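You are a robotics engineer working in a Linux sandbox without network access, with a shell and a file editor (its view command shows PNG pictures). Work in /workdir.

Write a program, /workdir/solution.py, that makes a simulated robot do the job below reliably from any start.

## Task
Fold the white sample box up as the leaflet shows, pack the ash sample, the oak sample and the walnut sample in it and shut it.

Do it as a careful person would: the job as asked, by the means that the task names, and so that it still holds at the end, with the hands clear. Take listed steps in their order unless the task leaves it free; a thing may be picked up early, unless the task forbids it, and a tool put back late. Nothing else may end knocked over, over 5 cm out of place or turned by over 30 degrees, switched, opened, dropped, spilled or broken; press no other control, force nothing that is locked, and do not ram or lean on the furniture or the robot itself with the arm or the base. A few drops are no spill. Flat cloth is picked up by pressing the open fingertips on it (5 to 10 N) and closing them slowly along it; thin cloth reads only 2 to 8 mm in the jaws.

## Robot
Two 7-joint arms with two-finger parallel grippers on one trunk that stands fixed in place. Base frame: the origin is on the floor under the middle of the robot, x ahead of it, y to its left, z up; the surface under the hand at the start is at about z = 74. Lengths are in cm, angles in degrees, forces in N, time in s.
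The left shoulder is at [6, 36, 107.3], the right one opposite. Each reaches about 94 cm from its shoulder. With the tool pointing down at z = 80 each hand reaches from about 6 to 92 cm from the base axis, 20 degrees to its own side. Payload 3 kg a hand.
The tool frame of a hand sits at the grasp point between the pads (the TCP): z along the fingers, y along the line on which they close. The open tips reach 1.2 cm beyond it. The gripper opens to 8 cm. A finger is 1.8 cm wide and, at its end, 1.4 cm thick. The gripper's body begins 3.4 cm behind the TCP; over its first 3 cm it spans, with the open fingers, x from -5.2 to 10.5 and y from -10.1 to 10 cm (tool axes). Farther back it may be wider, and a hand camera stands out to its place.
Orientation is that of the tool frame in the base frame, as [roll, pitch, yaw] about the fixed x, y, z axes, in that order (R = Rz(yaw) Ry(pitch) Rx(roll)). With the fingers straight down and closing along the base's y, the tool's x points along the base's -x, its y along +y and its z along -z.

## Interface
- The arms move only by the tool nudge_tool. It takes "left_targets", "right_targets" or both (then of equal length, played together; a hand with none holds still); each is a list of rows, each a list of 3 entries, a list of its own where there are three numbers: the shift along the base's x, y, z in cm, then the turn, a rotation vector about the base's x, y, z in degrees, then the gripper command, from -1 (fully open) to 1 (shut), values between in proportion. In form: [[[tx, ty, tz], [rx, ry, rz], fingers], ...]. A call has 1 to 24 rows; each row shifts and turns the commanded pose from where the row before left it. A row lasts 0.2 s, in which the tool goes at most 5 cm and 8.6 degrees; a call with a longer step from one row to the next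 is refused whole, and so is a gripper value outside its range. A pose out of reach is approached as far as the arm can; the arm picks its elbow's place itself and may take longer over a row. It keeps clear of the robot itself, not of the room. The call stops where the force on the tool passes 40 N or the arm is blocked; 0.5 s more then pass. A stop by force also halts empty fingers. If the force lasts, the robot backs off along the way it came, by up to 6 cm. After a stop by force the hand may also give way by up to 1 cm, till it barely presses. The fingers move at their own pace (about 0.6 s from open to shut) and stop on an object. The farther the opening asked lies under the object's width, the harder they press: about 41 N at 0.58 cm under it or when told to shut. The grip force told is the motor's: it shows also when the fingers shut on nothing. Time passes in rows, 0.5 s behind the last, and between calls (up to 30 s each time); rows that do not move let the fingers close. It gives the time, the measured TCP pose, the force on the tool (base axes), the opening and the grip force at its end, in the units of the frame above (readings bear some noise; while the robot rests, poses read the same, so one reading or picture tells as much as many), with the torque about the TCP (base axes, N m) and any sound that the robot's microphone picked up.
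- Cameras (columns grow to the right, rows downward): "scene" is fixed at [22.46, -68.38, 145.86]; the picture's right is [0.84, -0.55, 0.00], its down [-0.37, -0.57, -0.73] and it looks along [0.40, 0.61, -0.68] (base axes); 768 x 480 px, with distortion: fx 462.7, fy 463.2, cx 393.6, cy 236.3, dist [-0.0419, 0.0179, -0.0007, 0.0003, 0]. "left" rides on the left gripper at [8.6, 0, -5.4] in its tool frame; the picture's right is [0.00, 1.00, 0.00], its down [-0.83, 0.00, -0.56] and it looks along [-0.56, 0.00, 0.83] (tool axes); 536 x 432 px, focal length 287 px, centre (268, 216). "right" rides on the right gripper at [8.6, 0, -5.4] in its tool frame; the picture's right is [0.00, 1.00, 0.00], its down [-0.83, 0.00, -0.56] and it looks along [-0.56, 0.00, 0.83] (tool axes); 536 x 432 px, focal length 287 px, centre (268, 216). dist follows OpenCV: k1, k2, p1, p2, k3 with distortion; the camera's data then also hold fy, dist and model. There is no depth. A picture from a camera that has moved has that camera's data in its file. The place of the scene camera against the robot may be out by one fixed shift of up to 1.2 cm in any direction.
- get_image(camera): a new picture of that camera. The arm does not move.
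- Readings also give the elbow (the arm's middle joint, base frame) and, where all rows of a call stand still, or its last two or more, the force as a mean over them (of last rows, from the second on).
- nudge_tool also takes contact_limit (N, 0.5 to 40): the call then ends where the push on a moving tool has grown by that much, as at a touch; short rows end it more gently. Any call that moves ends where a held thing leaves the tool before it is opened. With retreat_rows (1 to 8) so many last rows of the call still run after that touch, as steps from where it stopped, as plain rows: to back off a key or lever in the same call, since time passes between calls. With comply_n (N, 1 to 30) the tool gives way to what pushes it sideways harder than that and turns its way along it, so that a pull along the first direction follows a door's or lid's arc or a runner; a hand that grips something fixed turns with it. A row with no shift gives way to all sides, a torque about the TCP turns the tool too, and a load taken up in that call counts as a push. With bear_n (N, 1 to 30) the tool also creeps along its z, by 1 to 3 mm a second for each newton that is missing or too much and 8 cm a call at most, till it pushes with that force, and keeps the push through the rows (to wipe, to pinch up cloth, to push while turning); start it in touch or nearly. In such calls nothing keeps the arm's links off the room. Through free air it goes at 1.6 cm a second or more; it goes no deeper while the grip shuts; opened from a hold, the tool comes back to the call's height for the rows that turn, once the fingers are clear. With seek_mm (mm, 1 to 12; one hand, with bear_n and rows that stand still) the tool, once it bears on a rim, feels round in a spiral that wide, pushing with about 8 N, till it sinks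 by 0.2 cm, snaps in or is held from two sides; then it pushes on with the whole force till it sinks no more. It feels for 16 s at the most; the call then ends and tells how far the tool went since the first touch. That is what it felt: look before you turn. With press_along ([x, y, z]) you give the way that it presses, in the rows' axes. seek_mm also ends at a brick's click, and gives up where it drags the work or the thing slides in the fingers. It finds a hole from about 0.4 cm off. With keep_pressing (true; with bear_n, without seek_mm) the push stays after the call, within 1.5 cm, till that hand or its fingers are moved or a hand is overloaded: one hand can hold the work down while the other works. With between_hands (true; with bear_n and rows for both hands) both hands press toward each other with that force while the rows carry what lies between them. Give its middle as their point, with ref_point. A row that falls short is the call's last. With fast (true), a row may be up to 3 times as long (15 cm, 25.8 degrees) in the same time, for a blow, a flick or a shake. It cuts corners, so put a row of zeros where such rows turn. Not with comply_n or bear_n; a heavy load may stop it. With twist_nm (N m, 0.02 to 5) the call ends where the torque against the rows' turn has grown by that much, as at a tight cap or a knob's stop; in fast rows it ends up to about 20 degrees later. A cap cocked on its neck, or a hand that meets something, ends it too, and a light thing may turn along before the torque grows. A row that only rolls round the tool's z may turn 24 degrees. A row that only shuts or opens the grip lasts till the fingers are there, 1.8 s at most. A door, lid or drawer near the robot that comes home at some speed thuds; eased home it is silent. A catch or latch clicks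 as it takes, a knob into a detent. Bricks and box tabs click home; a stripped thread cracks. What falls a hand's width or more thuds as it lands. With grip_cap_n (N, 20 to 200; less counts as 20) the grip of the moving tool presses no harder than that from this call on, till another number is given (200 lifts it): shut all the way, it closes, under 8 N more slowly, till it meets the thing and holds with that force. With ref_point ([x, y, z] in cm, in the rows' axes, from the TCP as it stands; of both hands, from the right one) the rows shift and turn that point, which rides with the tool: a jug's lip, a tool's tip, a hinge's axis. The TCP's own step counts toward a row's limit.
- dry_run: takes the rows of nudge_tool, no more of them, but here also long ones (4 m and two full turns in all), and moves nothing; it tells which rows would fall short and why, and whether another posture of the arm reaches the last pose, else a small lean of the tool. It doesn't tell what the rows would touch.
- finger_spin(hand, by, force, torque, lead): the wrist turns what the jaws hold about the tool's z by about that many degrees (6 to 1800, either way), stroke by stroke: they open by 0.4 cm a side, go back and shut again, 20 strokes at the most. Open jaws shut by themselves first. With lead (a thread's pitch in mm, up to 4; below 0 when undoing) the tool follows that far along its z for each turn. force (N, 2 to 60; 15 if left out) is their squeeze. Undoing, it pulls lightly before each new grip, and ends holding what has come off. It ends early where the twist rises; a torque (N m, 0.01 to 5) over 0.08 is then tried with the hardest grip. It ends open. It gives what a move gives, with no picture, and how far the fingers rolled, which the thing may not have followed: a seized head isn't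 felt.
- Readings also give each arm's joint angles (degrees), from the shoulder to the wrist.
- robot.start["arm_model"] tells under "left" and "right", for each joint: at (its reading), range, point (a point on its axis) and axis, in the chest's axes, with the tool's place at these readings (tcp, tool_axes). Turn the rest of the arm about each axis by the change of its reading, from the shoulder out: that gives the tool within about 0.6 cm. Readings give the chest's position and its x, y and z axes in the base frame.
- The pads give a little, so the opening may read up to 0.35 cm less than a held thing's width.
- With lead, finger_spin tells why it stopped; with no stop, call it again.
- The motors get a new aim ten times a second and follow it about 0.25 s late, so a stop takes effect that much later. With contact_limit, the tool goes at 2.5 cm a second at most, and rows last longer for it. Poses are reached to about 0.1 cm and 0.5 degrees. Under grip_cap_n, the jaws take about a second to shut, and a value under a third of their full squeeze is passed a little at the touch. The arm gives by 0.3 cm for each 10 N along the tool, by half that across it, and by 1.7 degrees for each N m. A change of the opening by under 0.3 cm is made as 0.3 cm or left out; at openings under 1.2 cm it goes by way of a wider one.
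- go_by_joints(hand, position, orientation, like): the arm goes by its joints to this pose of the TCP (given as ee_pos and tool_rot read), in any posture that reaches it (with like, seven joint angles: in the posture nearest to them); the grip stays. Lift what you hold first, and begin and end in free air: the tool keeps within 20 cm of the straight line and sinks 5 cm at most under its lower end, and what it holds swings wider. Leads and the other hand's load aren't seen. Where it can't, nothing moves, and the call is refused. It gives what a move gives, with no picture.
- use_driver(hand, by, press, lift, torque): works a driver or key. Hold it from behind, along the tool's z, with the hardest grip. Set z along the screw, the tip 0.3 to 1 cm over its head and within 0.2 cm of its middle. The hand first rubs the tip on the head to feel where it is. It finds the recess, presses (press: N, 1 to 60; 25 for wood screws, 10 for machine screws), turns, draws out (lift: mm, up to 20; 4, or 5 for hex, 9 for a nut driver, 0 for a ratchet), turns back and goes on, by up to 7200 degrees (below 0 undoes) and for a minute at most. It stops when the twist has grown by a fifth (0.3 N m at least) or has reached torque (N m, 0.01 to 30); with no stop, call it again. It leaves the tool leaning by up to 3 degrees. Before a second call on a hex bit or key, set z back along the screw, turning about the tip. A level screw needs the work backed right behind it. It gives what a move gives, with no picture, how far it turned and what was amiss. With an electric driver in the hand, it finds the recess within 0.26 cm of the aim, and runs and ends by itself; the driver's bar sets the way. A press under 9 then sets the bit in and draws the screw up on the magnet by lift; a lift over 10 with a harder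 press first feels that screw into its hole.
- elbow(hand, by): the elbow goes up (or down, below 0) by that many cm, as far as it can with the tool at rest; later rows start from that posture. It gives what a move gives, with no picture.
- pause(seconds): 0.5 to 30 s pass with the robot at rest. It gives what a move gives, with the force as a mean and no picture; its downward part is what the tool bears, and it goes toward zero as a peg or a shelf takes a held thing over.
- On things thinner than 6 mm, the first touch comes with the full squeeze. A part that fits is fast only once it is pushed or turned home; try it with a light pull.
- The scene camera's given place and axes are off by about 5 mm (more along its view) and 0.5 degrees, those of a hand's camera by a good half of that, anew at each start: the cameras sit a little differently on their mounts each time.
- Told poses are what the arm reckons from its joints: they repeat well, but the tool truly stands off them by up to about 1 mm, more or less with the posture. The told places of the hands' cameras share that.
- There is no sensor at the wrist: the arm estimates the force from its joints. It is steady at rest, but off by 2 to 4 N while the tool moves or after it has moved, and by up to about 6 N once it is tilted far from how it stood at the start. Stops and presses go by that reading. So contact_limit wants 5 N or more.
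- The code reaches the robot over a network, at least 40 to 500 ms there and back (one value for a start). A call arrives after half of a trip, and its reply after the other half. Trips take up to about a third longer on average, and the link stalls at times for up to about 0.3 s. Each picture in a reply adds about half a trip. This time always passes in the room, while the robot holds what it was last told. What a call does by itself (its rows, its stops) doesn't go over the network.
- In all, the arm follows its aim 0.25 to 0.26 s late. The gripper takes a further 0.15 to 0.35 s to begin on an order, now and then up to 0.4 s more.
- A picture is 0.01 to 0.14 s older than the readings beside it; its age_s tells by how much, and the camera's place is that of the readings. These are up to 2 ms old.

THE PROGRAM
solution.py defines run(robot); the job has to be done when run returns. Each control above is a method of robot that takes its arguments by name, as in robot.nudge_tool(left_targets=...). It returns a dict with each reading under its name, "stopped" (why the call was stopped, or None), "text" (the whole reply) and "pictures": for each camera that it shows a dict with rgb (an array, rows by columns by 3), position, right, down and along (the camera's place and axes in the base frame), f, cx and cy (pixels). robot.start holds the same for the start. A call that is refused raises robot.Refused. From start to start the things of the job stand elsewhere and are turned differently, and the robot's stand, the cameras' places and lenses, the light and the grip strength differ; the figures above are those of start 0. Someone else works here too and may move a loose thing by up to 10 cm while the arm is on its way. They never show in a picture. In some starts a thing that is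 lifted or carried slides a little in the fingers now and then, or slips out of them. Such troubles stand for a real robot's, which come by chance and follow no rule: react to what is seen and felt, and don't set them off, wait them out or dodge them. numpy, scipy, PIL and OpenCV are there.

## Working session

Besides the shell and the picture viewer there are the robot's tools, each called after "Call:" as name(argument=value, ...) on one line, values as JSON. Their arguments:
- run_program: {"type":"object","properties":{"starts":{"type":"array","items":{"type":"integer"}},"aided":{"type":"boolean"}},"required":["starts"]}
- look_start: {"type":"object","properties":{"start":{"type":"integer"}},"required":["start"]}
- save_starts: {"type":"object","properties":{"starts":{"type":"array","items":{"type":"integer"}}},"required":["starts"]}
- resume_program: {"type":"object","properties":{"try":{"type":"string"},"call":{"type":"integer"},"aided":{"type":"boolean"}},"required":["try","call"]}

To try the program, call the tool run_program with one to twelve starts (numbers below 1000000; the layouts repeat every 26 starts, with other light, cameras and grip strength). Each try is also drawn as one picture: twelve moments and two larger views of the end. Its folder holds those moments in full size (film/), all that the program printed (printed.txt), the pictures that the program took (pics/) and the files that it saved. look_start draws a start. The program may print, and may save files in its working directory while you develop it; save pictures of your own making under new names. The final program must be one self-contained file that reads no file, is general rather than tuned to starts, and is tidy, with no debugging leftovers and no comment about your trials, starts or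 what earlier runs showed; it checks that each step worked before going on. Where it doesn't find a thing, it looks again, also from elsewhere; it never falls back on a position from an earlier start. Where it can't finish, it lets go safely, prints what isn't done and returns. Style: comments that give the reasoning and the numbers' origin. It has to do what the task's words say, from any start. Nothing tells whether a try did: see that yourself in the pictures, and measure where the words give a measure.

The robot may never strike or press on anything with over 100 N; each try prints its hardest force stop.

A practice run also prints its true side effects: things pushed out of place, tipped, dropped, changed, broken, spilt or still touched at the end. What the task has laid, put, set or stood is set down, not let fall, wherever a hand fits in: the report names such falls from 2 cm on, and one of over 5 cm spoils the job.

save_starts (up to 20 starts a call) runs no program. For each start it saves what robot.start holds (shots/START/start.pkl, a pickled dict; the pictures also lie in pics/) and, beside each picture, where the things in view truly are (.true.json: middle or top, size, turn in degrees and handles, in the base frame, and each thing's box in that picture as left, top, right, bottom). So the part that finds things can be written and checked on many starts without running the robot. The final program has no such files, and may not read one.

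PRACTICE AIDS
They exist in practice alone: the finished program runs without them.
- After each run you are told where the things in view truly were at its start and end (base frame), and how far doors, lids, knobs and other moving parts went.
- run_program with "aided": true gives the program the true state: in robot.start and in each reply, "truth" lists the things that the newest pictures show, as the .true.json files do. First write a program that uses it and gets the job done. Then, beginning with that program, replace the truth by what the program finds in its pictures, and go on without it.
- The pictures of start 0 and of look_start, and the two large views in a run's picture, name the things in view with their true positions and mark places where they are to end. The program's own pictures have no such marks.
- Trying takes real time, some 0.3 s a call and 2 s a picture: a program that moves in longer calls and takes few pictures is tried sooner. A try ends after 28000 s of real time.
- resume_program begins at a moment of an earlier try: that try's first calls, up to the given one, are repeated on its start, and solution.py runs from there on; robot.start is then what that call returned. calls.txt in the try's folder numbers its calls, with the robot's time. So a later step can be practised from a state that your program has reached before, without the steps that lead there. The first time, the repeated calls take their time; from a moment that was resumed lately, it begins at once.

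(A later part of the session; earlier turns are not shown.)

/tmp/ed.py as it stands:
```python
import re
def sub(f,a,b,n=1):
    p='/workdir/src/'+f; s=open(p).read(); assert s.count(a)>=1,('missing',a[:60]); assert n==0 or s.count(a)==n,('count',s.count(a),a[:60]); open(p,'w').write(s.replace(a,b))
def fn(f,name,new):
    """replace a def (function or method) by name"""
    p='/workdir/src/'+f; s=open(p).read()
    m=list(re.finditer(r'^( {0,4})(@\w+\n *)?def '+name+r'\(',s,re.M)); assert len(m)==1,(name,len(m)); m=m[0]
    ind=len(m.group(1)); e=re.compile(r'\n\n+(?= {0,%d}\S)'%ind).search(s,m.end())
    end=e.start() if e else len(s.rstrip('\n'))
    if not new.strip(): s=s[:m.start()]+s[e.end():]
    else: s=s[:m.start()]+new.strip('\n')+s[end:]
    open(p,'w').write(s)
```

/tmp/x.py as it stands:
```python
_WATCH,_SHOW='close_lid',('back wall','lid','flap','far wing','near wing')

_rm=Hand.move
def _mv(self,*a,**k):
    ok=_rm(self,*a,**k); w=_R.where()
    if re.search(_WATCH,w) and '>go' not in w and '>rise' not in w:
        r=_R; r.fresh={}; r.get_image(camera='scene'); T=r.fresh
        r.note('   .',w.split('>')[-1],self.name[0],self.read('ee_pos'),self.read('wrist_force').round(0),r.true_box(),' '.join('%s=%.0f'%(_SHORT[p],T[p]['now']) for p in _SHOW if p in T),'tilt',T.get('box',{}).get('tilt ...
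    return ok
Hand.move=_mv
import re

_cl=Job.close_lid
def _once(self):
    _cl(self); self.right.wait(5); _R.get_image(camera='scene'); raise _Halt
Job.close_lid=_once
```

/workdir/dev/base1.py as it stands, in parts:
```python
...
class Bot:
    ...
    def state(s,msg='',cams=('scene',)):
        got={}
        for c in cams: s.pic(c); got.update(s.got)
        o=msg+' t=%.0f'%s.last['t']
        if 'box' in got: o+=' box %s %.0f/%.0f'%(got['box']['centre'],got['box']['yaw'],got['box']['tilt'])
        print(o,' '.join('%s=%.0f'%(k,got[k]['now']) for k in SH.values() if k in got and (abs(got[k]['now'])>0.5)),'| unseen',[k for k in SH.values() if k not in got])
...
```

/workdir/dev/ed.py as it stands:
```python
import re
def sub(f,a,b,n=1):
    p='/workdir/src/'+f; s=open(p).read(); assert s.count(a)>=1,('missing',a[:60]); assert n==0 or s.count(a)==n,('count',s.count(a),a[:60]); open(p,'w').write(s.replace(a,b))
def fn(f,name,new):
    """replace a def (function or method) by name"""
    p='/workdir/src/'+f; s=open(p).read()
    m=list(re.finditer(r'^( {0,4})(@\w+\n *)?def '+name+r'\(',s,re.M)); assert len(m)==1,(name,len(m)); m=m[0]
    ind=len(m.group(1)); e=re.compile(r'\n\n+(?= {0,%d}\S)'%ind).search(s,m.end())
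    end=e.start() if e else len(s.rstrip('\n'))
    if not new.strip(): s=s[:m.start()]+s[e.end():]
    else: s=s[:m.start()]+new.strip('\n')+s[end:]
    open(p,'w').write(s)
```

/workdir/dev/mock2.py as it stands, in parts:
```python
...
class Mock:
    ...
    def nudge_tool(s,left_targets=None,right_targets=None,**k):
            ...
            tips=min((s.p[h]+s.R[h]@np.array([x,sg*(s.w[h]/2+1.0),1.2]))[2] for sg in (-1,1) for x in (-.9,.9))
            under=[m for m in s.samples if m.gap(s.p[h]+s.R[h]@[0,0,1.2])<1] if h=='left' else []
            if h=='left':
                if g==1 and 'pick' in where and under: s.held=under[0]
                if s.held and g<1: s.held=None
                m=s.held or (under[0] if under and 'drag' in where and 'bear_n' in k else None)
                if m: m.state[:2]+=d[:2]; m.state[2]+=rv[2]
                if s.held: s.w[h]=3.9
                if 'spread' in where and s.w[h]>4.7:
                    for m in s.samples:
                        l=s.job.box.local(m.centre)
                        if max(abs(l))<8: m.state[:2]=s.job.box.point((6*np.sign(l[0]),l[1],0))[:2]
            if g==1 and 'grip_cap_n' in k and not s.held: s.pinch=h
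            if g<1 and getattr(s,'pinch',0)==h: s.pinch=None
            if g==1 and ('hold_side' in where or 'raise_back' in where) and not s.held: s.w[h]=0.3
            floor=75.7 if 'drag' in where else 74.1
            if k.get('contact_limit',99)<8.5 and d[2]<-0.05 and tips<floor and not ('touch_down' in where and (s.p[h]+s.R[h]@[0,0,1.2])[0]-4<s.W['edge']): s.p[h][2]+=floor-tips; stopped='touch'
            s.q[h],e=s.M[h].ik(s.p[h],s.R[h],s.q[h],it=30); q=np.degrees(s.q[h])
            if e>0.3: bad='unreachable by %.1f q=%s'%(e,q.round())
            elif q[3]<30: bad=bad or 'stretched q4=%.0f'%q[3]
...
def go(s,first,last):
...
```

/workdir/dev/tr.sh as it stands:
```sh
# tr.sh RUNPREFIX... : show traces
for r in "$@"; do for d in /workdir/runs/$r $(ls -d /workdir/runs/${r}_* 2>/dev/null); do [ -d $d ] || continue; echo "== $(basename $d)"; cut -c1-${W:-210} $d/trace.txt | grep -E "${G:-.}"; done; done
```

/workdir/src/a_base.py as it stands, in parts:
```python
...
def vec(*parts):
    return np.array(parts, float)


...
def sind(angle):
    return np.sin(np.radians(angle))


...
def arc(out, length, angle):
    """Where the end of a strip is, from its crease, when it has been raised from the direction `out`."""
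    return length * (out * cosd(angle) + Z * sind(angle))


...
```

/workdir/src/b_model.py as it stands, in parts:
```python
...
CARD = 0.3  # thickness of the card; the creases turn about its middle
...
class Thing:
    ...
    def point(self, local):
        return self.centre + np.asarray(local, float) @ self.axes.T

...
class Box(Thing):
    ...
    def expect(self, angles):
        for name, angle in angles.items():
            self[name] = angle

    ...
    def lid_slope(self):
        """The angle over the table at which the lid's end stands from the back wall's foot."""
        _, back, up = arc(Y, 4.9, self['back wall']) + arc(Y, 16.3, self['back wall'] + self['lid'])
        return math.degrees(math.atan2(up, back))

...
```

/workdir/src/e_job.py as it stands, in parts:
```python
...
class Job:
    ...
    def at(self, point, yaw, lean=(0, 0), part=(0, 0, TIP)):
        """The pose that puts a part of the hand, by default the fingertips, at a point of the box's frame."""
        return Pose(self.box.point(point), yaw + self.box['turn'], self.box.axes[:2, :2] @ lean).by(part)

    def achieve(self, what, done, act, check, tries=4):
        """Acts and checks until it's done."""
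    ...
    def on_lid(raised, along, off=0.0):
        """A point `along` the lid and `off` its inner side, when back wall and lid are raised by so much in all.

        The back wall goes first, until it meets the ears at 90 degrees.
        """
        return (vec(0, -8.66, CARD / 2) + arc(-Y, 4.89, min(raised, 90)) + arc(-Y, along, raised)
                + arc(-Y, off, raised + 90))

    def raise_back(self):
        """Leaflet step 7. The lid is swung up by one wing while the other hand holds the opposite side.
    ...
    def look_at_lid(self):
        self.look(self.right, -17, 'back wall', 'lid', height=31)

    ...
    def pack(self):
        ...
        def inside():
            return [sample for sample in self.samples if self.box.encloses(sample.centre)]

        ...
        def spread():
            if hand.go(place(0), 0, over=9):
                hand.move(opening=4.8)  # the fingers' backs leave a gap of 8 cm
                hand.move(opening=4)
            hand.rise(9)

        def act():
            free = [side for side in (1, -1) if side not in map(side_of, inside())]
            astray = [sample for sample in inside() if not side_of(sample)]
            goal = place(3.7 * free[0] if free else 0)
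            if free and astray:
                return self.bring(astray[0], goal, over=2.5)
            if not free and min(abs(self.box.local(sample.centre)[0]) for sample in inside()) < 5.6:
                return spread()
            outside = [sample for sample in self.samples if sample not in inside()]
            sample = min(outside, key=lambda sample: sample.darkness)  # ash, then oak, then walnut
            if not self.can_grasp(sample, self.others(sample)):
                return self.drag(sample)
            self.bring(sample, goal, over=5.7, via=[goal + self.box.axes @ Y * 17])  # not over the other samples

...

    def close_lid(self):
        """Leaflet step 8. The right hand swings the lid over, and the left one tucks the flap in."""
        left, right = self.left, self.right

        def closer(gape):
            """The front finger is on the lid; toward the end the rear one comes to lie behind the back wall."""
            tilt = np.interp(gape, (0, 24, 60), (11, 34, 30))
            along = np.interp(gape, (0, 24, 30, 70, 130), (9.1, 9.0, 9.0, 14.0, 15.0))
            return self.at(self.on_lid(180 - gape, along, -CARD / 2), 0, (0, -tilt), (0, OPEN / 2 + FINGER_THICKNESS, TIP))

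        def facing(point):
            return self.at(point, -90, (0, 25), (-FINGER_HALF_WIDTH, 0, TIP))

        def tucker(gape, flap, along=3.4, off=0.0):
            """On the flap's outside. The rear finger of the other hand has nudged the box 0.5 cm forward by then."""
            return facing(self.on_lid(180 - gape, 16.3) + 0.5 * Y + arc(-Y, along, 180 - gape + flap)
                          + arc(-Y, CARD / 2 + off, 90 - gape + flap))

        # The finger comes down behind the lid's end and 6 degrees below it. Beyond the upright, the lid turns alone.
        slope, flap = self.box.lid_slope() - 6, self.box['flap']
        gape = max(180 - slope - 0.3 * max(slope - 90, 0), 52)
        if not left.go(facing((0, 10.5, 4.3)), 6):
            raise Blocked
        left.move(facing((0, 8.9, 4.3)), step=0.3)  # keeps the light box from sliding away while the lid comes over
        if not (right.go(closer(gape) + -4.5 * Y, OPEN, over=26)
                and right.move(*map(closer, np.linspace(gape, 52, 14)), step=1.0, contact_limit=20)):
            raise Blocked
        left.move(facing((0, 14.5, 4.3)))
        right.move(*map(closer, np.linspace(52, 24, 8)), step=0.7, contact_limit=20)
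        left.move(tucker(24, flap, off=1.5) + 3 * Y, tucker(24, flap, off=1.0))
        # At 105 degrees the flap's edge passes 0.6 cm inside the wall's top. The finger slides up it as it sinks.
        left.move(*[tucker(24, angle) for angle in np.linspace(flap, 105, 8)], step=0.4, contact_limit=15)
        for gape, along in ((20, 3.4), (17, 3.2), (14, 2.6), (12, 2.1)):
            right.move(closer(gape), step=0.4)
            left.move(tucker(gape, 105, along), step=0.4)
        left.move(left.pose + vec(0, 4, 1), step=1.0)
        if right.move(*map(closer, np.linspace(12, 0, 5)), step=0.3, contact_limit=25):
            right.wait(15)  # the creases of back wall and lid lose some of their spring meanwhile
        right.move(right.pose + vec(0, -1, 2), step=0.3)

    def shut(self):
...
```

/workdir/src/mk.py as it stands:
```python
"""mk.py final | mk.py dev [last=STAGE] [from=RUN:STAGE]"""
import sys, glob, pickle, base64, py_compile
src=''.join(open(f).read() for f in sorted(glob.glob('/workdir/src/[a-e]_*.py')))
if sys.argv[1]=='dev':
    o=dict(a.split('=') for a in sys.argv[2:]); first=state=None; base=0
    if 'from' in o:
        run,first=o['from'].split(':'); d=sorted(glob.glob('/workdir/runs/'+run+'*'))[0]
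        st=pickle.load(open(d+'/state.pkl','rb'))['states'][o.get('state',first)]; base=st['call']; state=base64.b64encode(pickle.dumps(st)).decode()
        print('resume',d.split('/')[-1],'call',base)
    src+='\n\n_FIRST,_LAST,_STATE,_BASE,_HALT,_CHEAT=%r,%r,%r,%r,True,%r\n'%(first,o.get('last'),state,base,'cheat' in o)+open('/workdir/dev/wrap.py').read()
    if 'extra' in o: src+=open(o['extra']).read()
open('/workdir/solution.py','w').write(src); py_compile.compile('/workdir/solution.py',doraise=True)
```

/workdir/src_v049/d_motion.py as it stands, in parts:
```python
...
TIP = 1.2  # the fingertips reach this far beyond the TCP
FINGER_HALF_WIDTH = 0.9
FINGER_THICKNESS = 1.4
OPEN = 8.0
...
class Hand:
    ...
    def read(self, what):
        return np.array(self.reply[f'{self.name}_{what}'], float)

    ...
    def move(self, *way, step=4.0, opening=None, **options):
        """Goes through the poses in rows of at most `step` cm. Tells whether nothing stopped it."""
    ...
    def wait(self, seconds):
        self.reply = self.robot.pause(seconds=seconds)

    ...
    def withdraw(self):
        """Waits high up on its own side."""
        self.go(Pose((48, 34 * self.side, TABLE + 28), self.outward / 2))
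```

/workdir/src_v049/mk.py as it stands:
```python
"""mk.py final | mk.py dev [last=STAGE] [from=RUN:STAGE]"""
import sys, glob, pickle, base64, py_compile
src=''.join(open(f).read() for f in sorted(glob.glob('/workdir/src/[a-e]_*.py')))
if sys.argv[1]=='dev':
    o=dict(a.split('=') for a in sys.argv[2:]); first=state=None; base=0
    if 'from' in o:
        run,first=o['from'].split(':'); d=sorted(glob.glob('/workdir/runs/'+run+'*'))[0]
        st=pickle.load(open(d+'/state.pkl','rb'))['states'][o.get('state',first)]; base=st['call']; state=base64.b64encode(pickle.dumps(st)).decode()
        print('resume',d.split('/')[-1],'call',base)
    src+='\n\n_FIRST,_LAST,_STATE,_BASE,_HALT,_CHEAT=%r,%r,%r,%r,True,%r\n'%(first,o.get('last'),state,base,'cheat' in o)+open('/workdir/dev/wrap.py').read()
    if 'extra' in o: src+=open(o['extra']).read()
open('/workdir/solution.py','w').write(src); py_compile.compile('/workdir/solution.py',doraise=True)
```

```bash
cd /workdir && cat > /tmp/e.py <<'EOF'
exec(open('/workdir/dev/ed.py').read())
fn('e_job.py','close_lid','''
    def close_lid(self):
        """Leaflet step 8. The right hand swings the lid over, and the left one tucks the flap in."""
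        left, right = self.left, self.right

        def closer(gape, opening=OPEN):
            """The front finger is on the lid. With the hand open the rear one passes 1 cm behind the lid's crease;
            at an opening of 6.8 cm it props the back wall."""
            along = np.interp(gape, (40, 70, 130), (7.3 if opening == OPEN else 6.8, 13.3, 15))
            tilt = np.interp(gape, (0, 12, 24, 40), (22, 26, 33.5, 30))
            off = CARD / 2 + FINGER_THICKNESS / 2 * abs(sind(gape - tilt))
            return self.at(self.on_lid(180 - gape, along, -off), 0, (0, -tilt), (0, (opening + FINGER_THICKNESS) / 2, TIP))

        def facing(point):
            return self.at(point, -90, (0, 25), (-FINGER_HALF_WIDTH, 0, TIP))

        def tucker(gape, flap, along=3.4, off=0.0):
            """On the flap's outside."""
            return facing(self.on_lid(180 - gape, 16.3) + arc(-Y, along, 180 - gape + flap)
                          + arc(-Y, CARD / 2 + off, 90 - gape + flap))

        # The finger comes down behind the lid's end and 6 degrees below it. Beyond the upright, the lid turns alone.
        slope = self.box.lid_slope() - 6
        gape = max(180 - slope - 0.3 * max(slope - 90, 0), 52)
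        if not left.go(facing((0, 10.5, 4.3)), 6):
            raise Blocked
        left.move(facing((0, 8.9, 4.3)), step=0.3)  # keeps the light box from sliding away while the lid comes over
        if not (right.go(closer(gape) + -4.5 * Y, OPEN, over=26)
                and right.move(*map(closer, np.linspace(gape, 52, 14)), step=1.0, contact_limit=20)
                and left.move(facing((0, 14.5, 4.3)))
                and right.move(*map(closer, np.linspace(52, 24, 8)), step=0.7, contact_limit=20)):
            raise Blocked
        self.box.state[:2] = self.box.point(0.5 * Y)[:2]  # propping it nudges the box, which makes its place certain
        right.move(closer(24, 6.8), step=0.2, opening=6.8)
        left.move(tucker(24, 15, off=1.5) + 3 * Y, tucker(24, 15, off=1.0))
        # At 105 degrees the flap's edge passes 0.6 cm inside the wall's top. The finger slides up it as it sinks.
        left.move(*[tucker(24, angle) for angle in np.linspace(15, 105, 13)], step=0.5, contact_limit=15)
        for gape, along in ((20, 3.4), (17, 3.2), (14, 2.6), (12, 2.1)):
            right.move(closer(gape, 6.8), step=0.4)
            left.move(tucker(gape, 105, along), step=0.4)
        left.move(left.pose + vec(0, 4, 1), step=1.0)
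        if right.move(*[closer(gape, 6.8) for gape in np.linspace(12, -2, 5)], step=0.3, contact_limit=25):
            right.wait(15)  # the creases of back wall and lid lose some of their spring meanwhile
        right.move(right.pose + vec(0, -1, 2), step=0.3)
''')
sub('e_job.py',"hand.move(opening=4.8)  # the fingers' backs leave a gap of 8 cm","hand.move(opening=4.6)  # leaves 0.5 cm for the fingers on either side, and as much for the wings")
sub('e_job.py',"for sample in inside()) < 5.6:","for sample in inside()) < 5.5:")
EOF
python3 /tmp/e.py && head -12 /tmp/x.py > /tmp/x1.py && sed -i '/^_cl=/,$d' /tmp/x1.py && cat /tmp/x1.py | tail -3 && python3 src/mk.py dev from=050_start18:shut extra=/tmp/x1.py && python3 dev/mock2.py '18 1' | tail -20
```

```text
Hand.move=_mv
import re

resume 050_start18 call 588Traceback (most recent call last):
  File "/workdir/dev/mock2.py", line 144, in <module>
    for s in eval(sys.argv[1]): go(s,None,sys.argv[2] if len(sys.argv)>2 else 'shut')
             ~~~~^^^^^^^^^^^^^
  File "<string>", line 1
    18 1
       ^
SyntaxError: invalid syntax
```

```bash
cd /workdir && time python3 dev/mock2.py '[18,1]' | tail -20
```

```text
layout 18 edge 53.5 [70.2 -5.5 17. ]
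    329 fold_front:1310>look:1307>look:940 sees only 0 of inner wall
    STUCK packing the samples
    done bbppppppprbb 749 calls 1124 s [64.4  0.2 -0. ] 
layout 1 edge 38.5 [ 66.2  -1.2 -47. ]
    358 fold_front:1310>look:1307>look:940 sees only 0 of inner wall
    STUCK packing the samples
    done bbpppppppprbb 742 calls 1137 s [55.9 -3.3 -1.3] 
real	0m27.388s
user	0m26.505s
sys	0m0.824s
```

Call:
resume_program(try="050_start18", call=588, aided=true)

```text
start 18: the program ran to its end; ended at 1360 s after 74 calls; force stops 0; side effects: none; picture: runs/052_start18/film.png
truly, at the start (base frame, cm): white sample box middle [70.2, -5.5, 74.1], turned -163.0 degrees; ash sample middle [62.6, 22.2, 74.8], turned 89.0 degrees; white sample box inside top [70.3, -5.6, 74.3], turned -163.0 degrees; oak sample middle [70.3, 26.2, 74.8], turned -90.0 degrees; walnut sample middle [92.1, 29.4, 74.8], turned -119.0 degrees; white sample box right side middle [59.1, -8.9, 74.1], turned to 0.0 degrees (shut 90.0, open 0.0); white sample box inner wall middle [65.3, 10.5, 74.1], turned to -0.0 degrees (shut 90.0, open 0.0); white sample box right front ear middle [55.8, 1.8, 74.1], turned to -0.0 degrees (shut 90.0, open 0.0); white sample box wall top middle [66.1, 7.8, 74.1], turned to -0.0 degrees (shut 90.0, open 0.0); white sample box right back ear middle [62.4, -19.5, 74.1], turned to 0.0 degrees (shut 90.0, open 0.0); white sample box front wall middle [66.9, 5.2, 74.1], turned to -0.0 degrees (shut 90.0, open 0.0); white sample box back wall middle [73.5, -16.1, 74.1], turned to -0.0 degrees (shut 90.0, open 0.0); white sample box right lid wing middle [66.6, -29.7, 74.1], turned to 0.0 degrees (shut 90.0, open 0.0); white sample box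 left front ear middle [77.9, 8.7, 74.1], turned to -0.0 degrees (shut 90.0, open 0.0)
truly, at the end (base frame, cm): white sample box wall top middle [66.7, 8.0, 79.1], turned to 85.7 degrees (shut 90.0, open 0.0); white sample box back wall middle [66.2, -9.1, 76.6], turned to 87.5 degrees (shut 90.0, open 0.0); white sample box front wall middle [66.7, 8.4, 76.6], turned to 89.4 degrees (shut 90.0, open 0.0); white sample box inner wall middle [66.7, 7.6, 76.7], turned to 93.4 degrees (shut 90.0, open 0.0); white sample box lid flap middle [66.7, 7.2, 76.6], turned to 85.8 degrees (shut 90.0, open 0.0); white sample box right lid wing middle [57.7, -0.5, 76.9], turned to 88.8 degrees (shut 90.0, open 0.0); white sample box right side middle [57.3, -0.1, 76.6], turned to 89.5 degrees (shut 90.0, open 0.0); white sample box lid middle [66.4, -1.0, 78.8], turned to 93.9 degrees (shut 90.0, open 0.0)
truly, parts that move: white sample box right side turns from 90 (shut) to 0 (open) degrees: 0 at the start, 0 to 89.5 on the way, 89.5 at the end; white sample box inner wall turns from 90 (shut) to 0 (open) degrees: -0 at the start, -0 to 93.4 on the way, 93.4 at the end; white sample box right front ear turns from 90 (shut) to 0 (open) degrees: -0 at the start, -0 to 89.6 on the way, 89.6 at the end; white sample box wall top turns from 90 (shut) to 0 (open) degrees: -0 at the start, -0 to 86.5 on the way, 85.7 at the end; white sample box right back ear turns from 90 (shut) to 0 (open) degrees: 0 at the start, 0 to 90 on the way, 89.4 at the end; white sample box front wall turns from 90 (shut) to 0 (open) degrees: -0 at the start, -0 to 89.4 on the way, 89.4 at the end; white sample box back wall turns from 90 (shut) to 0 (open) degrees: -0 at the start, -0 to 90.5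 on the way, 87.5 at the end; white sample box right lid wing turns from 90 (shut) to 0 (open) degrees: 0 at the start, 0 to 89.7 on the way, 88.8 at the end
The box is folded, packed and shut.
```

```bash
cd /workdir && sed -i "s/s.w\[h\]>4.7/s.w[h]>4.55/; s/(6\*np.sign/(5.9*np.sign/" dev/mock2.py && W=230 sh dev/tr.sh 052
```

```text
== 052_start18
[588 1208s] ## shut
[597 1221s] fit ok ag 0.93 [66.4 -1.  -1.5] err [-0.   -0.24 -0.31] BW=41/34(1.00) LID=-9/-0(1.00)  cpu 2.5
[597 1221s] ## raise_back
[602 1233s]    . close_lid:1451 l [66.7  9.2 78.9] [ 0.  3. -0.] [66.4 -1.  -1.5] BW=34 FL=58 FWG=90 tilt 0
[608 1262s]    . close_lid:1453 r [66.2 -8.8 85.6] [1. 1. 4.] [66.4 -1.  -2. ] BW=90 LID=37 FL=58 FWG=90 NWG=90 tilt 0
[610 1263s]    . close_lid:1454 l [66.9 14.8 79. ] [ 2. -0. -0.] [66.4 -0.8 -1. ] BW=90 LID=36 FL=58 FWG=90 NWG=90 tilt 0
[612 1267s]    . close_lid:1455 r [66.2 -7.7 80.7] [ 1. -1.  4.] [66.4 -0.6 -1. ] BW=90 LID=64 FL=58 FWG=90 NWG=90 tilt 0
[614 1269s]    . close_lid:1458 r [66.2 -7.2 80.9] [ 2. -2.  1.] [66.5 -0.3 -1. ] BW=90 LID=63 FL=58 FWG=90 NWG=90 tilt 0
[616 1271s]    . close_lid:1459 l [66.7 10.3 88. ] [0. 1. 0.] [66.5 -0.2 -1.4] BW=90 LID=63 FL=58 FWG=90 NWG=90 tilt 0
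[618 1275s]    . close_lid:1461 l [66.6  7.8 83. ] [1. 4. 1.] [66.5 -0.3 -1. ] BW=85 LID=71 FL=100 FWG=90 NWG=90 tilt 0
[620 1276s]    . close_lid:1463 r [66.2 -7.1 80.8] [ 0. -4.  4.] [66.5 -0.3 -1. ] BW=85 LID=73 FL=101 FWG=90 NWG=90 tilt 0
[622 1278s]    . close_lid:1464 l [66.6  7.9 82. ] [0. 3. 2.] [66.5 -0.4 -1. ] BW=85 LID=74 FL=100 FWG=90 NWG=89 tilt 0
[624 1280s]    . close_lid:1463 r [66.2 -7.1 80.5] [ 2. -2.  3.] [66.5 -0.4 -1. ] BW=86 LID=76 FL=99 FWG=90 NWG=89 tilt 0
[626 1281s]    . close_lid:1464 l [66.6  8.  81.3] [0. 3. 1.] [66.5 -0.4 -2. ] BW=86 LID=77 FL=99 FWG=90 NWG=89 tilt 0
[628 1283s]    . close_lid:1463 r [66.2 -6.9 80.3] [ 2. -3.  4.] [66.5 -0.4 -2. ] BW=86 LID=78 FL=100 FWG=90 NWG=89 tilt 0
[630 1284s]    . close_lid:1464 l [66.6  8.1 81.1] [-0.  3.  2.] [66.5 -0.4 -2. ] BW=86 LID=79 FL=99 FWG=90 NWG=89 tilt 0
[632 1286s]    . close_lid:1463 r [66.2 -6.9 80.2] [ 1. -2.  4.] [66.5 -0.4 -2. ] BW=86 LID=80 FL=99 FWG=90 NWG=89 tilt 0
[634 1287s]    . close_lid:1464 l [66.6  8.1 81. ] [0. 3. 1.] [66.5 -0.4 -2. ] BW=86 LID=81 FL=98 FWG=90 NWG=89 tilt 0
[636 1290s]    . close_lid:1465 l [66.6 12.1 82. ] [ 1. -0. -1.] [66.4 -0.4 -2. ] BW=86 LID=81 FL=91 FWG=90 NWG=89 tilt 0
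[638 1293s]    . close_lid:1466 r [66.2 -6.6 78.9] [1. 0. 4.] [66.5 -0.3 -1. ] BW=88 LID=93 FL=86 FWG=90 NWG=89 tilt 0
[641 1311s]    . close_lid:1468 r [66.2 -7.7 80.8] [ 0.  1. -1.] [66.5 -0.3 -2. ] BW=88 LID=94 FL=86 FWG=90 NWG=89 tilt 0
[651 1337s] fit ok ag 0.91 [66.5 -0.6 -1.5] err [ 0.   -0.33  0.15] BW=97/88(0.84) LID=81/94(1.00) ~FBE=99/89 ~NBE=100/89  cpu 2.3
[658 1351s] fit ok ag 0.99 [66.5 -0.6 -1.5] LID=93/94(0.00) FL=89/86(1.00) ~BW=97/88  cpu 2.1
[662 1360s] ## end
```

View /workdir/runs/052_start18/film.png

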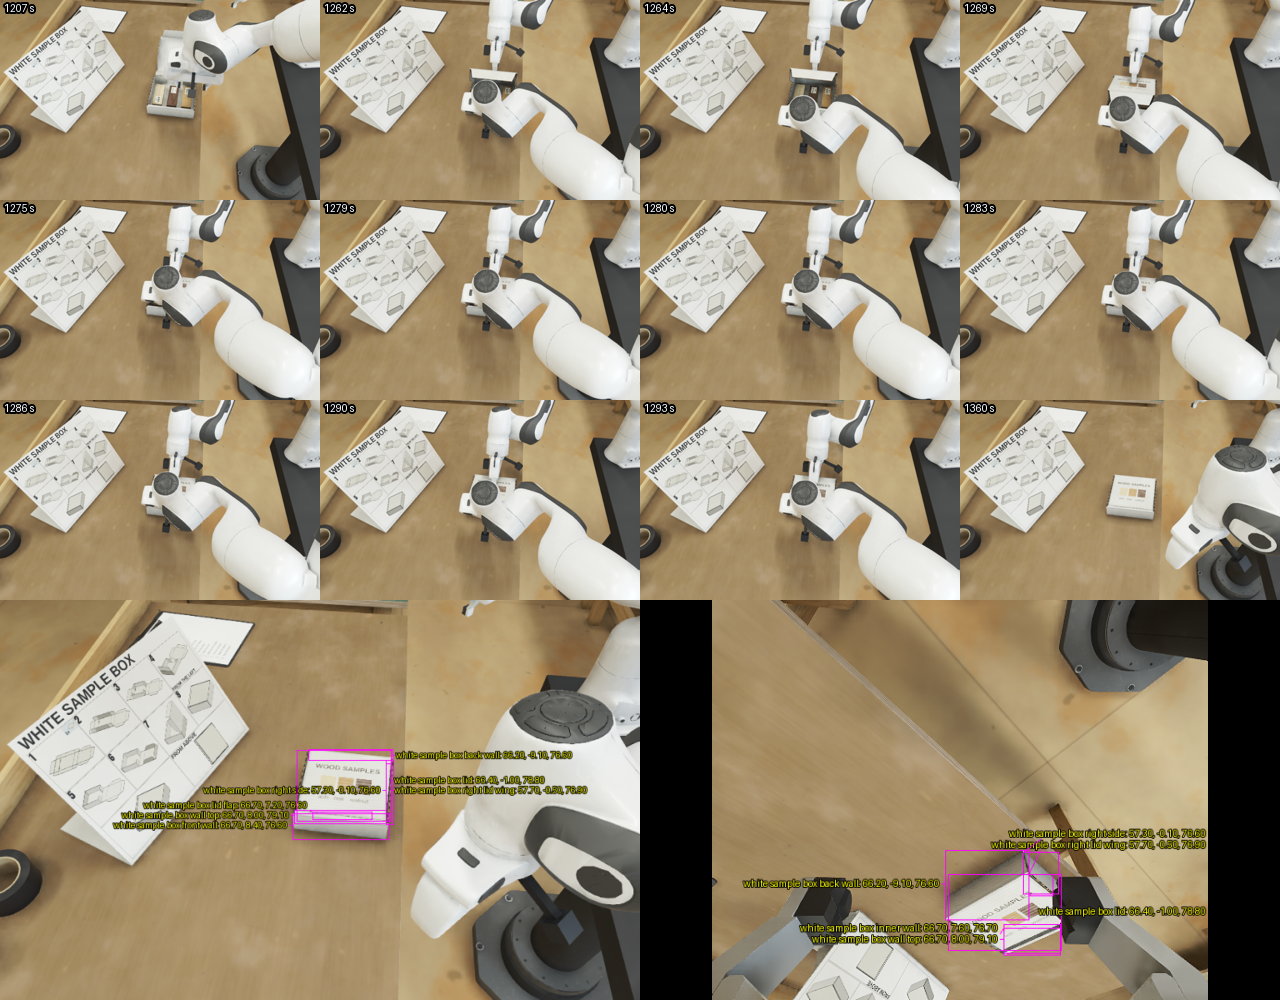

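```bash
cd /workdir && cat > /tmp/e.py <<'EOF'
exec(open('/workdir/dev/ed.py').read())
fn('e_job.py','shut','''
    def shut(self):
        def act():
            self.raise_back()  # only if the lid has sunk too low
            self.close_lid()
            self.right.wait(8)  # only the tucked flap holds the lid; without it, the lid springs back meanwhile
            self.box.expect({'back wall': 89, 'lid': 92, 'flap': 88})

        def check():
            self.left.withdraw()
            self.look_at_lid()

        check()
        self.achieve('shutting the lid', lambda: self.box['back wall'] + self.box['lid'] > 170, act, check)
''')
EOF
python3 /tmp/e.py && python3 src/mk.py dev
```

```text
(no output)
```

Call:
run_program(starts=[0,1,2,3], aided=true)

```text
start 0: the program ran to its end; ended at 1258 s after 637 calls; force stops 1, the hardest at 40 N; side effects: none; picture: runs/053_start0/film.png
truly, at the start (base frame, cm): white sample box middle [65.9, -13.1, 74.1], turned 166.0 degrees; ash sample middle [54.9, 17.3, 74.8], turned -93.0 degrees; white sample box inside top [65.9, -13.2, 74.3], turned 166.0 degrees; oak sample middle [68.1, 15.6, 74.8], turned -70.0 degrees; walnut sample middle [89.3, 14.6, 74.8], turned -94.0 degrees; white sample box right back ear middle [51.9, -20.9, 74.1], turned to 0.0 degrees (shut 90.0, open 0.0); white sample box right lid wing middle [50.2, -31.8, 74.1], turned to 0.0 degrees (shut 90.0, open 0.0); white sample box right side middle [54.7, -10.2, 74.1], turned to 0.0 degrees (shut 90.0, open 0.0); white sample box back wall middle [63.2, -23.8, 74.1], turned to -0.0 degrees (shut 90.0, open 0.0); white sample box lid middle [60.5, -34.1, 74.1], turned to 0.0 degrees (shut 90.0, open 0.0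); white sample box right front ear middle [57.5, 0.7, 74.1], turned to -0.0 degrees (shut 90.0, open 0.0); white sample box inner wall middle [70.1, 3.1, 74.1], turned to -0.0 degrees (shut 90.0, open 0.0); white sample box lid flap middle [58.0, -43.9, 74.1], turned to 0.0 degrees (shut 90.0, open 0.0); white sample box wall top middle [69.4, 0.4, 74.1], turned to -0.0 degrees (shut 90.0, open 0.0); white sample box left back ear middle [74.4, -26.7, 74.1], turned to 0.0 degrees (shut 90.0, open 0.0); white sample box left lid wing middle [70.7, -37.1, 74.1], turned to 0.0 degrees (shut 90.0, open 0.0)
truly, at the end (base frame, cm): white sample box middle [58.2, -3.3, 74.1], turned 174.0 degrees; ash sample middle [64.2, -4.7, 75.1], turned -96.0 degrees; white sample box inside top [58.2, -3.5, 74.3], turned 174.0 degrees; oak sample middle [52.3, -3.4, 75.1], turned -95.0 degrees; walnut sample middle [58.2, -3.9, 75.1], turned -96.0 degrees; white sample box right back ear middle [51.0, -11.0, 76.6], turned to 89.4 degrees (shut 90.0, open 0.0); white sample box back wall middle [57.3, -12.0, 76.6], turned to 87.5 degrees (shut 90.0, open 0.0); white sample box left back ear middle [63.8, -12.3, 76.6], turned to 89.5 degrees (shut 90.0, open 0.0); white sample box wall top middle [59.1, 5.0, 79.1], turned to 81.5 degrees (shut 90.0, open 0.0); white sample box lid middle [58.1, -4.0, 78.8], turned to 94.3 degrees (shut 90.0, open 0.0); white sample box front wall middle [59.1, 5.3, 76.6], turned to 89.5 degrees (shut 90.0, open 0.0); white sample box right lid wing middle [49.5, -2.9, 76.9], turned to 90.7 degrees (shut 90.0, open 0.0); white sample box inner wall middle [59.0, 4.6, 76.7], turned to 97.6 degrees (shut 90.0, open 0.0); white sample box right side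 middle [49.1, -2.4, 76.6], turned to 90.2 degrees (shut 90.0, open 0.0); white sample box left lid wing middle [66.9, -4.7, 76.9], turned to 89.1 degrees (shut 90.0, open 0.0); white sample box left side middle [67.3, -4.3, 76.6], turned to 89.6 degrees (shut 90.0, open 0.0)
truly, parts that move: white sample box right back ear turns from 90 (shut) to 0 (open) degrees: 0 at the start, -6.8 to 148.9 on the way, 89.4 at the end; white sample box right lid wing turns from 90 (shut) to 0 (open) degrees: 0 at the start, -0.7 to 152.7 on the way, 90.7 at the end; white sample box right side turns from 90 (shut) to 0 (open) degrees: 0 at the start, -0.1 to 139.2 on the way, 90.2 at the end; white sample box back wall turns from 90 (shut) to 0 (open) degrees: -0 at the start, -1.9 to 90.5 on the way, 87.5 at the end; white sample box lid turns from 90 (shut) to 0 (open) degrees: 0 at the start, -0.5 to 94.3 on the way, 94.3 at the end; white sample box right front ear turns from 90 (shut) to 0 (open) degrees: -0 at the start, -6.7 to 149 on the way, 89.6 at the end; white sample box inner wall turns from 90 (shut) to 0 (open) degrees: -0 at the start, -0 to 109 on the way, 97.6 at the end; white sample box lid flap turns from 90 (shut) to 0 (open) degrees: 0 at the start, -0.1 to 103.4 on the way, 85.5 at the end
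The box is folded, packed and shut.

start 1: the program ran to its end; ended at 1394 s after 708 calls; force stops 0; side effects: none; picture: runs/053_start1/film.png
truly, at the start (base frame, cm): white sample box middle [66.2, -1.2, 74.1], turned 133.0 degrees; ash sample middle [46.1, 34.1, 74.8], turned -84.0 degrees; white sample box inside top [66.1, -1.3, 74.3], turned 133.0 degrees; oak sample middle [53.5, 22.4, 74.8], turned -17.0 degrees; walnut sample middle [83.2, 24.0, 74.8], turned 80.0 degrees; white sample box right lid wing middle [42.9, -8.4, 74.1], turned to 0.0 degrees (shut 90.0, open 0.0); white sample box right back ear middle [50.2, -0.2, 74.1], turned to 0.0 degrees (shut 90.0, open 0.0); white sample box lid middle [50.3, -16.0, 74.1], turned to 0.0 degrees (shut 90.0, open 0.0); white sample box back wall middle [58.1, -8.8, 74.1], turned to -0.0 degrees (shut 90.0, open 0.0); white sample box lid flap middle [42.9, -22.9, 74.1], turned to 0.0 degrees (shut 90.0, open 0.0); white sample box right side middle [58.3, 7.3, 74.1], turned to 0.0 degrees (shut 90.0, open 0.0); white sample box left lid wing middle [57.3, -24.0, 74.1], turned to 0.0 degrees (shut 90.0, open 0.0); white sample box right front ear middle [66.6, 14.9, 74.1], turned to -0.0 degrees (shut 90.0, open 0.0); white sample box left back ear middle [66.0, -17.3, 74.1], turned to 0.0 degrees (shut 90.0, open 0.0); white sample box left side middle [74.2, -9.7, 74.1], turned to 0.0 degrees (shut 90.0, open 0.0); white sample box front wall middle [74.4, 6.4, 74.1], turned to -0.0 degrees (shut 90.0, open 0.0)
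truly, at the end (base frame, cm): white sample box middle [56.7, -3.4, 74.1], turned -180.0 degrees; ash sample middle [62.7, -4.2, 75.1], turned -90.0 degrees; white sample box inside top [56.7, -3.6, 74.3], turned -180.0 degrees; oak sample middle [50.9, -4.5, 75.1], turned -90.0 degrees; walnut sample middle [56.8, -4.1, 75.1], turned 90.0 degrees; white sample box right back ear middle [50.4, -11.8, 76.6], turned to 89.4 degrees (shut 90.0, open 0.0); white sample box back wall middle [56.8, -12.2, 76.6], turned to 87.5 degrees (shut 90.0, open 0.0); white sample box left back ear middle [63.2, -11.7, 76.6], turned to 89.4 degrees (shut 90.0, open 0.0); white sample box wall top middle [56.6, 4.9, 79.1], turned to 82.5 degrees (shut 90.0, open 0.0); white sample box lid middle [56.7, -4.2, 78.8], turned to 94.3 degrees (shut 90.0, open 0.0); white sample box right lid wing middle [48.0, -4.0, 76.9], turned to 90.2 degrees (shut 90.0, open 0.0); white sample box front wall middle [56.6, 5.2, 76.6], turned to 89.5 degrees (shut 90.0, open 0.0); white sample box right side middle [47.6, -3.5, 76.6], turned to 90.0 degrees (shut 90.0, open 0.0); white sample box inner wall middle [56.6, 4.5, 76.7], turned to 96.6 degrees (shut 90.0, open 0.0); white sample box left lid wing middle [65.4, -3.8, 76.9], turned to 89.7 degrees (shut 90.0, open 0.0); white sample box left side middle [65.9, -3.4, 76.6], turned to 89.6 degrees (shut 90.0, open 0.0)
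truly, parts that move: white sample box right lid wing turns from 90 (shut) to 0 (open) degrees: 0 at the start, 0 to 151.3 on the way, 90.2 at the end; white sample box right back ear turns from 90 (shut) to 0 (open) degrees: 0 at the start, -6.8 to 149.2 on the way, 89.4 at the end; white sample box lid turns from 90 (shut) to 0 (open) degrees: 0 at the start, -0.5 to 94.3 on the way, 94.3 at the end; white sample box back wall turns from 90 (shut) to 0 (open) degrees: -0 at the start, -2 to 90.5 on the way, 87.5 at the end; white sample box lid flap turns from 90 (shut) to 0 (open) degrees: 0 at the start, 0 to 107.2 on the way, 85.4 at the end; white sample box right side turns from 90 (shut) to 0 (open) degrees: 0 at the start, 0 to 139.1 on the way, 90 at the end; white sample box left lid wing turns from 90 (shut) to 0 (open) degrees: 0 at the start, 0 to 151.5 on the way, 89.7 at the end; white sample box right front ear turns from 90 (shut) to 0 (open) degrees: -0 at the start, -6.7 to 149.6 on the way, 89.6 at the end
The box is folded, packed and shut.

start 2: the program ran to its end; ended at 577 s after 327 calls; force stops 6, the hardest at 40 N; side effects: none; picture: runs/053_start2/film.png
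truly, at the start (base frame, cm): white sample box middle [61.4, -13.2, 74.1], turned 162.0 degrees; ash sample middle [53.7, 20.1, 74.8], turned -56.0 degrees; white sample box inside top [61.4, -13.4, 74.3], turned 162.0 degrees; oak sample middle [69.7, 24.7, 74.8], turned -73.0 degrees; walnut sample middle [78.5, 8.8, 74.8], turned -124.0 degrees; white sample box back wall middle [58.0, -23.8, 74.1], turned to -0.0 degrees (shut 90.0, open 0.0); white sample box right back ear middle [47.0, -20.1, 74.1], turned to 0.0 degrees (shut 90.0, open 0.0); white sample box lid middle [54.7, -33.9, 74.1], turned to 0.0 degrees (shut 90.0, open 0.0); white sample box left back ear middle [69.0, -27.4, 74.1], turned to 0.0 degrees (shut 90.0, open 0.0); white sample box right lid wing middle [44.5, -30.9, 74.1], turned to 0.0 degrees (shut 90.0, open 0.0); white sample box right side middle [50.4, -9.6, 74.1], turned to 0.0 degrees (shut 90.0, open 0.0); white sample box left lid wing middle [64.6, -37.5, 74.1], turned to 0.0 degrees (shut 90.0, open 0.0); white sample box left side middle [72.5, -16.8, 74.1], turned to 0.0 degrees (shut 90.0, open 0.0); white sample box lid flap middle [51.5, -43.5, 74.1], turned to 0.0 degrees (shut 90.0, open 0.0); white sample box front wall middle [64.9, -2.6, 74.1], turned to -0.0 degrees (shut 90.0, open 0.0); white sample box right front ear middle [53.9, 1.1, 74.1], turned to -0.0 degrees (shut 90.0, open 0.0)
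truly, at the end (base frame, cm): white sample box middle [54.4, -4.1, 74.2], turned 176.0 degrees; ash sample middle [48.7, 25.2, 74.8], turned -90.0 degrees; white sample box inside top [54.3, -4.3, 74.3], turned 176.0 degrees; oak sample middle [69.7, 24.7, 74.8], turned -73.0 degrees; walnut sample middle [56.9, 25.3, 74.8], turned -90.0 degrees; white sample box lid flap middle [52.4, -35.9, 74.2], turned to -0.0 degrees (shut 90.0, open 0.0); white sample box lid middle [53.0, -25.8, 74.2], turned to 0.0 degrees (shut 90.0, open 0.0); white sample box right lid wing middle [42.4, -25.4, 74.2], turned to 0.0 degrees (shut 90.0, open 0.0); white sample box left lid wing middle [63.6, -26.7, 74.2], turned to 0.0 degrees (shut 90.0, open 0.0); white sample box back wall middle [53.7, -15.2, 74.2], turned to -0.0 degrees (shut 90.0, open 0.0); white sample box right back ear middle [42.1, -14.4, 74.2], turned to 0.0 degrees (shut 90.0, open 0.0); white sample box inner wall middle [55.4, 12.5, 74.2], turned to -0.0 degrees (shut 90.0, open 0.0); white sample box left back ear middle [65.2, -15.9, 74.2], turned to 0.0 degrees (shut 90.0, open 0.0); white sample box wall top middle [55.2, 9.8, 74.2], turned to -0.0 degrees (shut 90.0, open 0.0); white sample box right front ear middle [43.5, 7.9, 74.2], turned to 0.0 degrees (shut 90.0, open 0.0); white sample box front wall middle [55.0, 7.0, 74.2], turned to 0.0 degrees (shut 90.0, open 0.0)
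truly, parts that move: white sample box back wall turns from 90 (shut) to 0 (open) degrees: -0 at the start, -0 to -0 on the way, -0 at the end; white sample box right back ear turns from 90 (shut) to 0 (open) degrees: 0 at the start, 0 to 0 on the way, 0 at the end; white sample box lid turns from 90 (shut) to 0 (open) degrees: 0 at the start, 0 to 0 on the way, 0 at the end; white sample box left back ear turns from 90 (shut) to 0 (open) degrees: 0 at the start, 0 to 0 on the way, 0 at the end; white sample box right lid wing turns from 90 (shut) to 0 (open) degrees: 0 at the start, 0 to 0 on the way, 0 at the end; white sample box right side turns from 90 (shut) to 0 (open) degrees: 0 at the start, 0 to 0 on the way, 0 at the end; white sample box left lid wing turns from 90 (shut) to 0 (open) degrees: 0 at the start, 0 to 0 on the way, 0 at the end; white sample box left side turns from 90 (shut) to 0 (open) degrees: 0 at the start, 0 to 0 on the way, -0 at the end
Gave up at: moving the blank within reach. Not done: place blank, calibrate, fold sides, fold ears, fold front, fold lid rims, raise back, pack, shut

start 3: the program ran to its end; ended at 1573 s after 662 calls; force stops 2, the hardest at 40 N; side effects: none; picture: runs/053_start3/film.png
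truly, at the start (base frame, cm): white sample box middle [62.6, -19.1, 74.1], turned -179.0 degrees; ash sample middle [60.1, 8.2, 74.8], turned 53.0 degrees; white sample box inside top [62.6, -19.2, 74.3], turned -179.0 degrees; oak sample middle [59.4, 17.9, 74.8], turned 5.0 degrees; walnut sample middle [76.0, 12.8, 74.8], turned -74.0 degrees; white sample box right back ear middle [51.2, -30.4, 74.1], turned to 0.0 degrees (shut 90.0, open 0.0); white sample box right side middle [51.0, -19.3, 74.1], turned to 0.0 degrees (shut 90.0, open 0.0); white sample box back wall middle [62.8, -30.2, 74.1], turned to -0.0 degrees (shut 90.0, open 0.0); white sample box right lid wing middle [52.5, -41.3, 74.1], turned to 0.0 degrees (shut 90.0, open 0.0); white sample box right front ear middle [50.7, -8.1, 74.1], turned to -0.0 degrees (shut 90.0, open 0.0); white sample box lid middle [63.1, -40.8, 74.1], turned to 0.0 degrees (shut 90.0, open 0.0); white sample box inner wall middle [62.2, -2.4, 74.1], turned to -0.0 degrees (shut 90.0, open 0.0); white sample box front wall middle [62.3, -7.9, 74.1], turned to -0.0 degrees (shut 90.0, open 0.0); white sample box wall top middle [62.3, -5.2, 74.1], turned to -0.0 degrees (shut 90.0, open 0.0); white sample box left back ear middle [74.4, -29.9, 74.1], turned to 0.0 degrees (shut 90.0, open 0.0); white sample box left side middle [74.2, -18.8, 74.1], turned to 0.0 degrees (shut 90.0, open 0.0)
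truly, at the end (base frame, cm): white sample box middle [61.0, -2.4, 74.1], turned -180.0 degrees; ash sample middle [66.9, -3.0, 75.1], turned 91.0 degrees; white sample box inside top [61.0, -2.6, 74.3], turned -180.0 degrees; oak sample middle [55.1, -3.2, 75.1], turned -89.0 degrees; walnut sample middle [61.2, -3.2, 75.1], turned -90.0 degrees; white sample box right back ear middle [54.7, -10.8, 76.6], turned to 89.4 degrees (shut 90.0, open 0.0); white sample box back wall middle [61.1, -11.2, 76.6], turned to 87.5 degrees (shut 90.0, open 0.0); white sample box wall top middle [61.0, 6.0, 79.1], turned to 79.5 degrees (shut 90.0, open 0.0); white sample box left back ear middle [67.5, -10.7, 76.6], turned to 89.5 degrees (shut 90.0, open 0.0); white sample box front wall middle [61.0, 6.3, 76.6], turned to 89.5 degrees (shut 90.0, open 0.0); white sample box inner wall middle [61.0, 5.6, 76.8], turned to 99.5 degrees (shut 90.0, open 0.0); white sample box right lid wing middle [52.4, -2.9, 76.9], turned to 91.1 degrees (shut 90.0, open 0.0); white sample box right side middle [51.9, -2.4, 76.6], turned to 89.9 degrees (shut 90.0, open 0.0); white sample box lid middle [61.0, -3.1, 78.8], turned to 94.1 degrees (shut 90.0, open 0.0)
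truly, parts that move: white sample box right back ear turns from 90 (shut) to 0 (open) degrees: 0 at the start, -8.2 to 148.2 on the way, 89.4 at the end; white sample box right side turns from 90 (shut) to 0 (open) degrees: 0 at the start, 0 to 139.9 on the way, 89.9 at the end; white sample box back wall turns from 90 (shut) to 0 (open) degrees: -0 at the start, -1.9 to 90.5 on the way, 87.5 at the end; white sample box right lid wing turns from 90 (shut) to 0 (open) degrees: 0 at the start, 0 to 153.3 on the way, 91.1 at the end; white sample box right front ear turns from 90 (shut) to 0 (open) degrees: -0 at the start, -7.9 to 149.7 on the way, 89.6 at the end; white sample box lid turns from 90 (shut) to 0 (open) degrees: 0 at the start, -0.5 to 94.1 on the way, 94.1 at the end; white sample box inner wall turns from 90 (shut) to 0 (open) degrees: -0 at the start, -0 to 122.1 on the way, 99.5 at the end; white sample box front wall turns from 90 (shut) to 0 (open) degrees: -0 at the start, -0 to 90.6 on the way, 89.5 at the end
The box is folded, packed and shut.
```

```bash
cd /workdir && W=200 sh dev/tr.sh 053_start2 | grep -v samples | cut -c1-200 | head -70
```

```text
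== 053_start2
[0 0s] ## survey
[15 18s] box [ 60.7 -12.9 -18.2] [ 61.4 -13.2 -18.1] edge 42.9 obstacles 2868 [ 86.3 -65. ] [98.7 21.4]
[15 18s] ## clear_table
[73 127s] ## place_blank
[77 132s] fit ok ag 0.96 [ 60.7 -12.9 -18.1] err [-0.7   0.31  0.05]  cpu 0.2
[88 158s] fit ok ag 0.91 [ 52.9 -12.   -3. ] err [-0.7   0.29 -0.05]  cpu 0.2
[99 180s] fit ok ag 0.89 [53.6 -3.8 -3.5] err [-0.77  0.34  0.18]  cpu 0.2
[115 209s] fit ok ag 0.89 [53.6 -3.8 -3.5] err [-0.76  0.33  0.18]  cpu 0.2
[131 238s] fit ok ag 0.92 [53.6 -3.8 -3.5] err [-0.75  0.32  0.16]  cpu 0.2
[147 266s] fit ok ag 0.90 [53.7 -3.8 -3.6] err [-0.74  0.31  0.15]  cpu 0.2
[163 293s] fit ok ag 0.91 [53.6 -3.8 -3.6] err [-0.78  0.35  0.15]  cpu 0.2
[179 320s] fit ok ag 0.90 [53.6 -3.8 -3.5] err [-0.75  0.33  0.16]  cpu 0.2
[195 347s] fit ok ag 0.89 [53.6 -3.8 -3.5] err [-0.76  0.31  0.16]  cpu 0.2
[211 376s] fit ok ag 0.91 [53.6 -3.8 -3.5] err [-0.75  0.32  0.16]  cpu 0.2
[227 403s] fit ok ag 0.89 [53.6 -3.8 -3.5] err [-0.78  0.31  0.15]  cpu 0.2
[243 432s] fit ok ag 0.90 [53.7 -3.8 -3.5] err [-0.74  0.28  0.18]  cpu 0.2
[259 461s] fit ok ag 0.92 [53.7 -3.8 -3.5] err [-0.75  0.33  0.19]  cpu 0.2
[275 488s] fit ok ag 0.88 [53.6 -3.8 -3.5] err [-0.75  0.32  0.18]  cpu 0.2
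[291 517s] fit ok ag 0.89 [53.6 -3.8 -3.5] err [-0.77  0.3   0.17]  cpu 0.2
[307 544s] fit ok ag 0.93 [53.6 -3.7 -3.5] err [-0.77  0.36  0.17]  cpu 0.2
[323 572s] fit ok ag 0.91 [53.6 -3.8 -3.5] err [-0.75  0.32  0.16]  cpu 0.2
[326 577s] ## end
```

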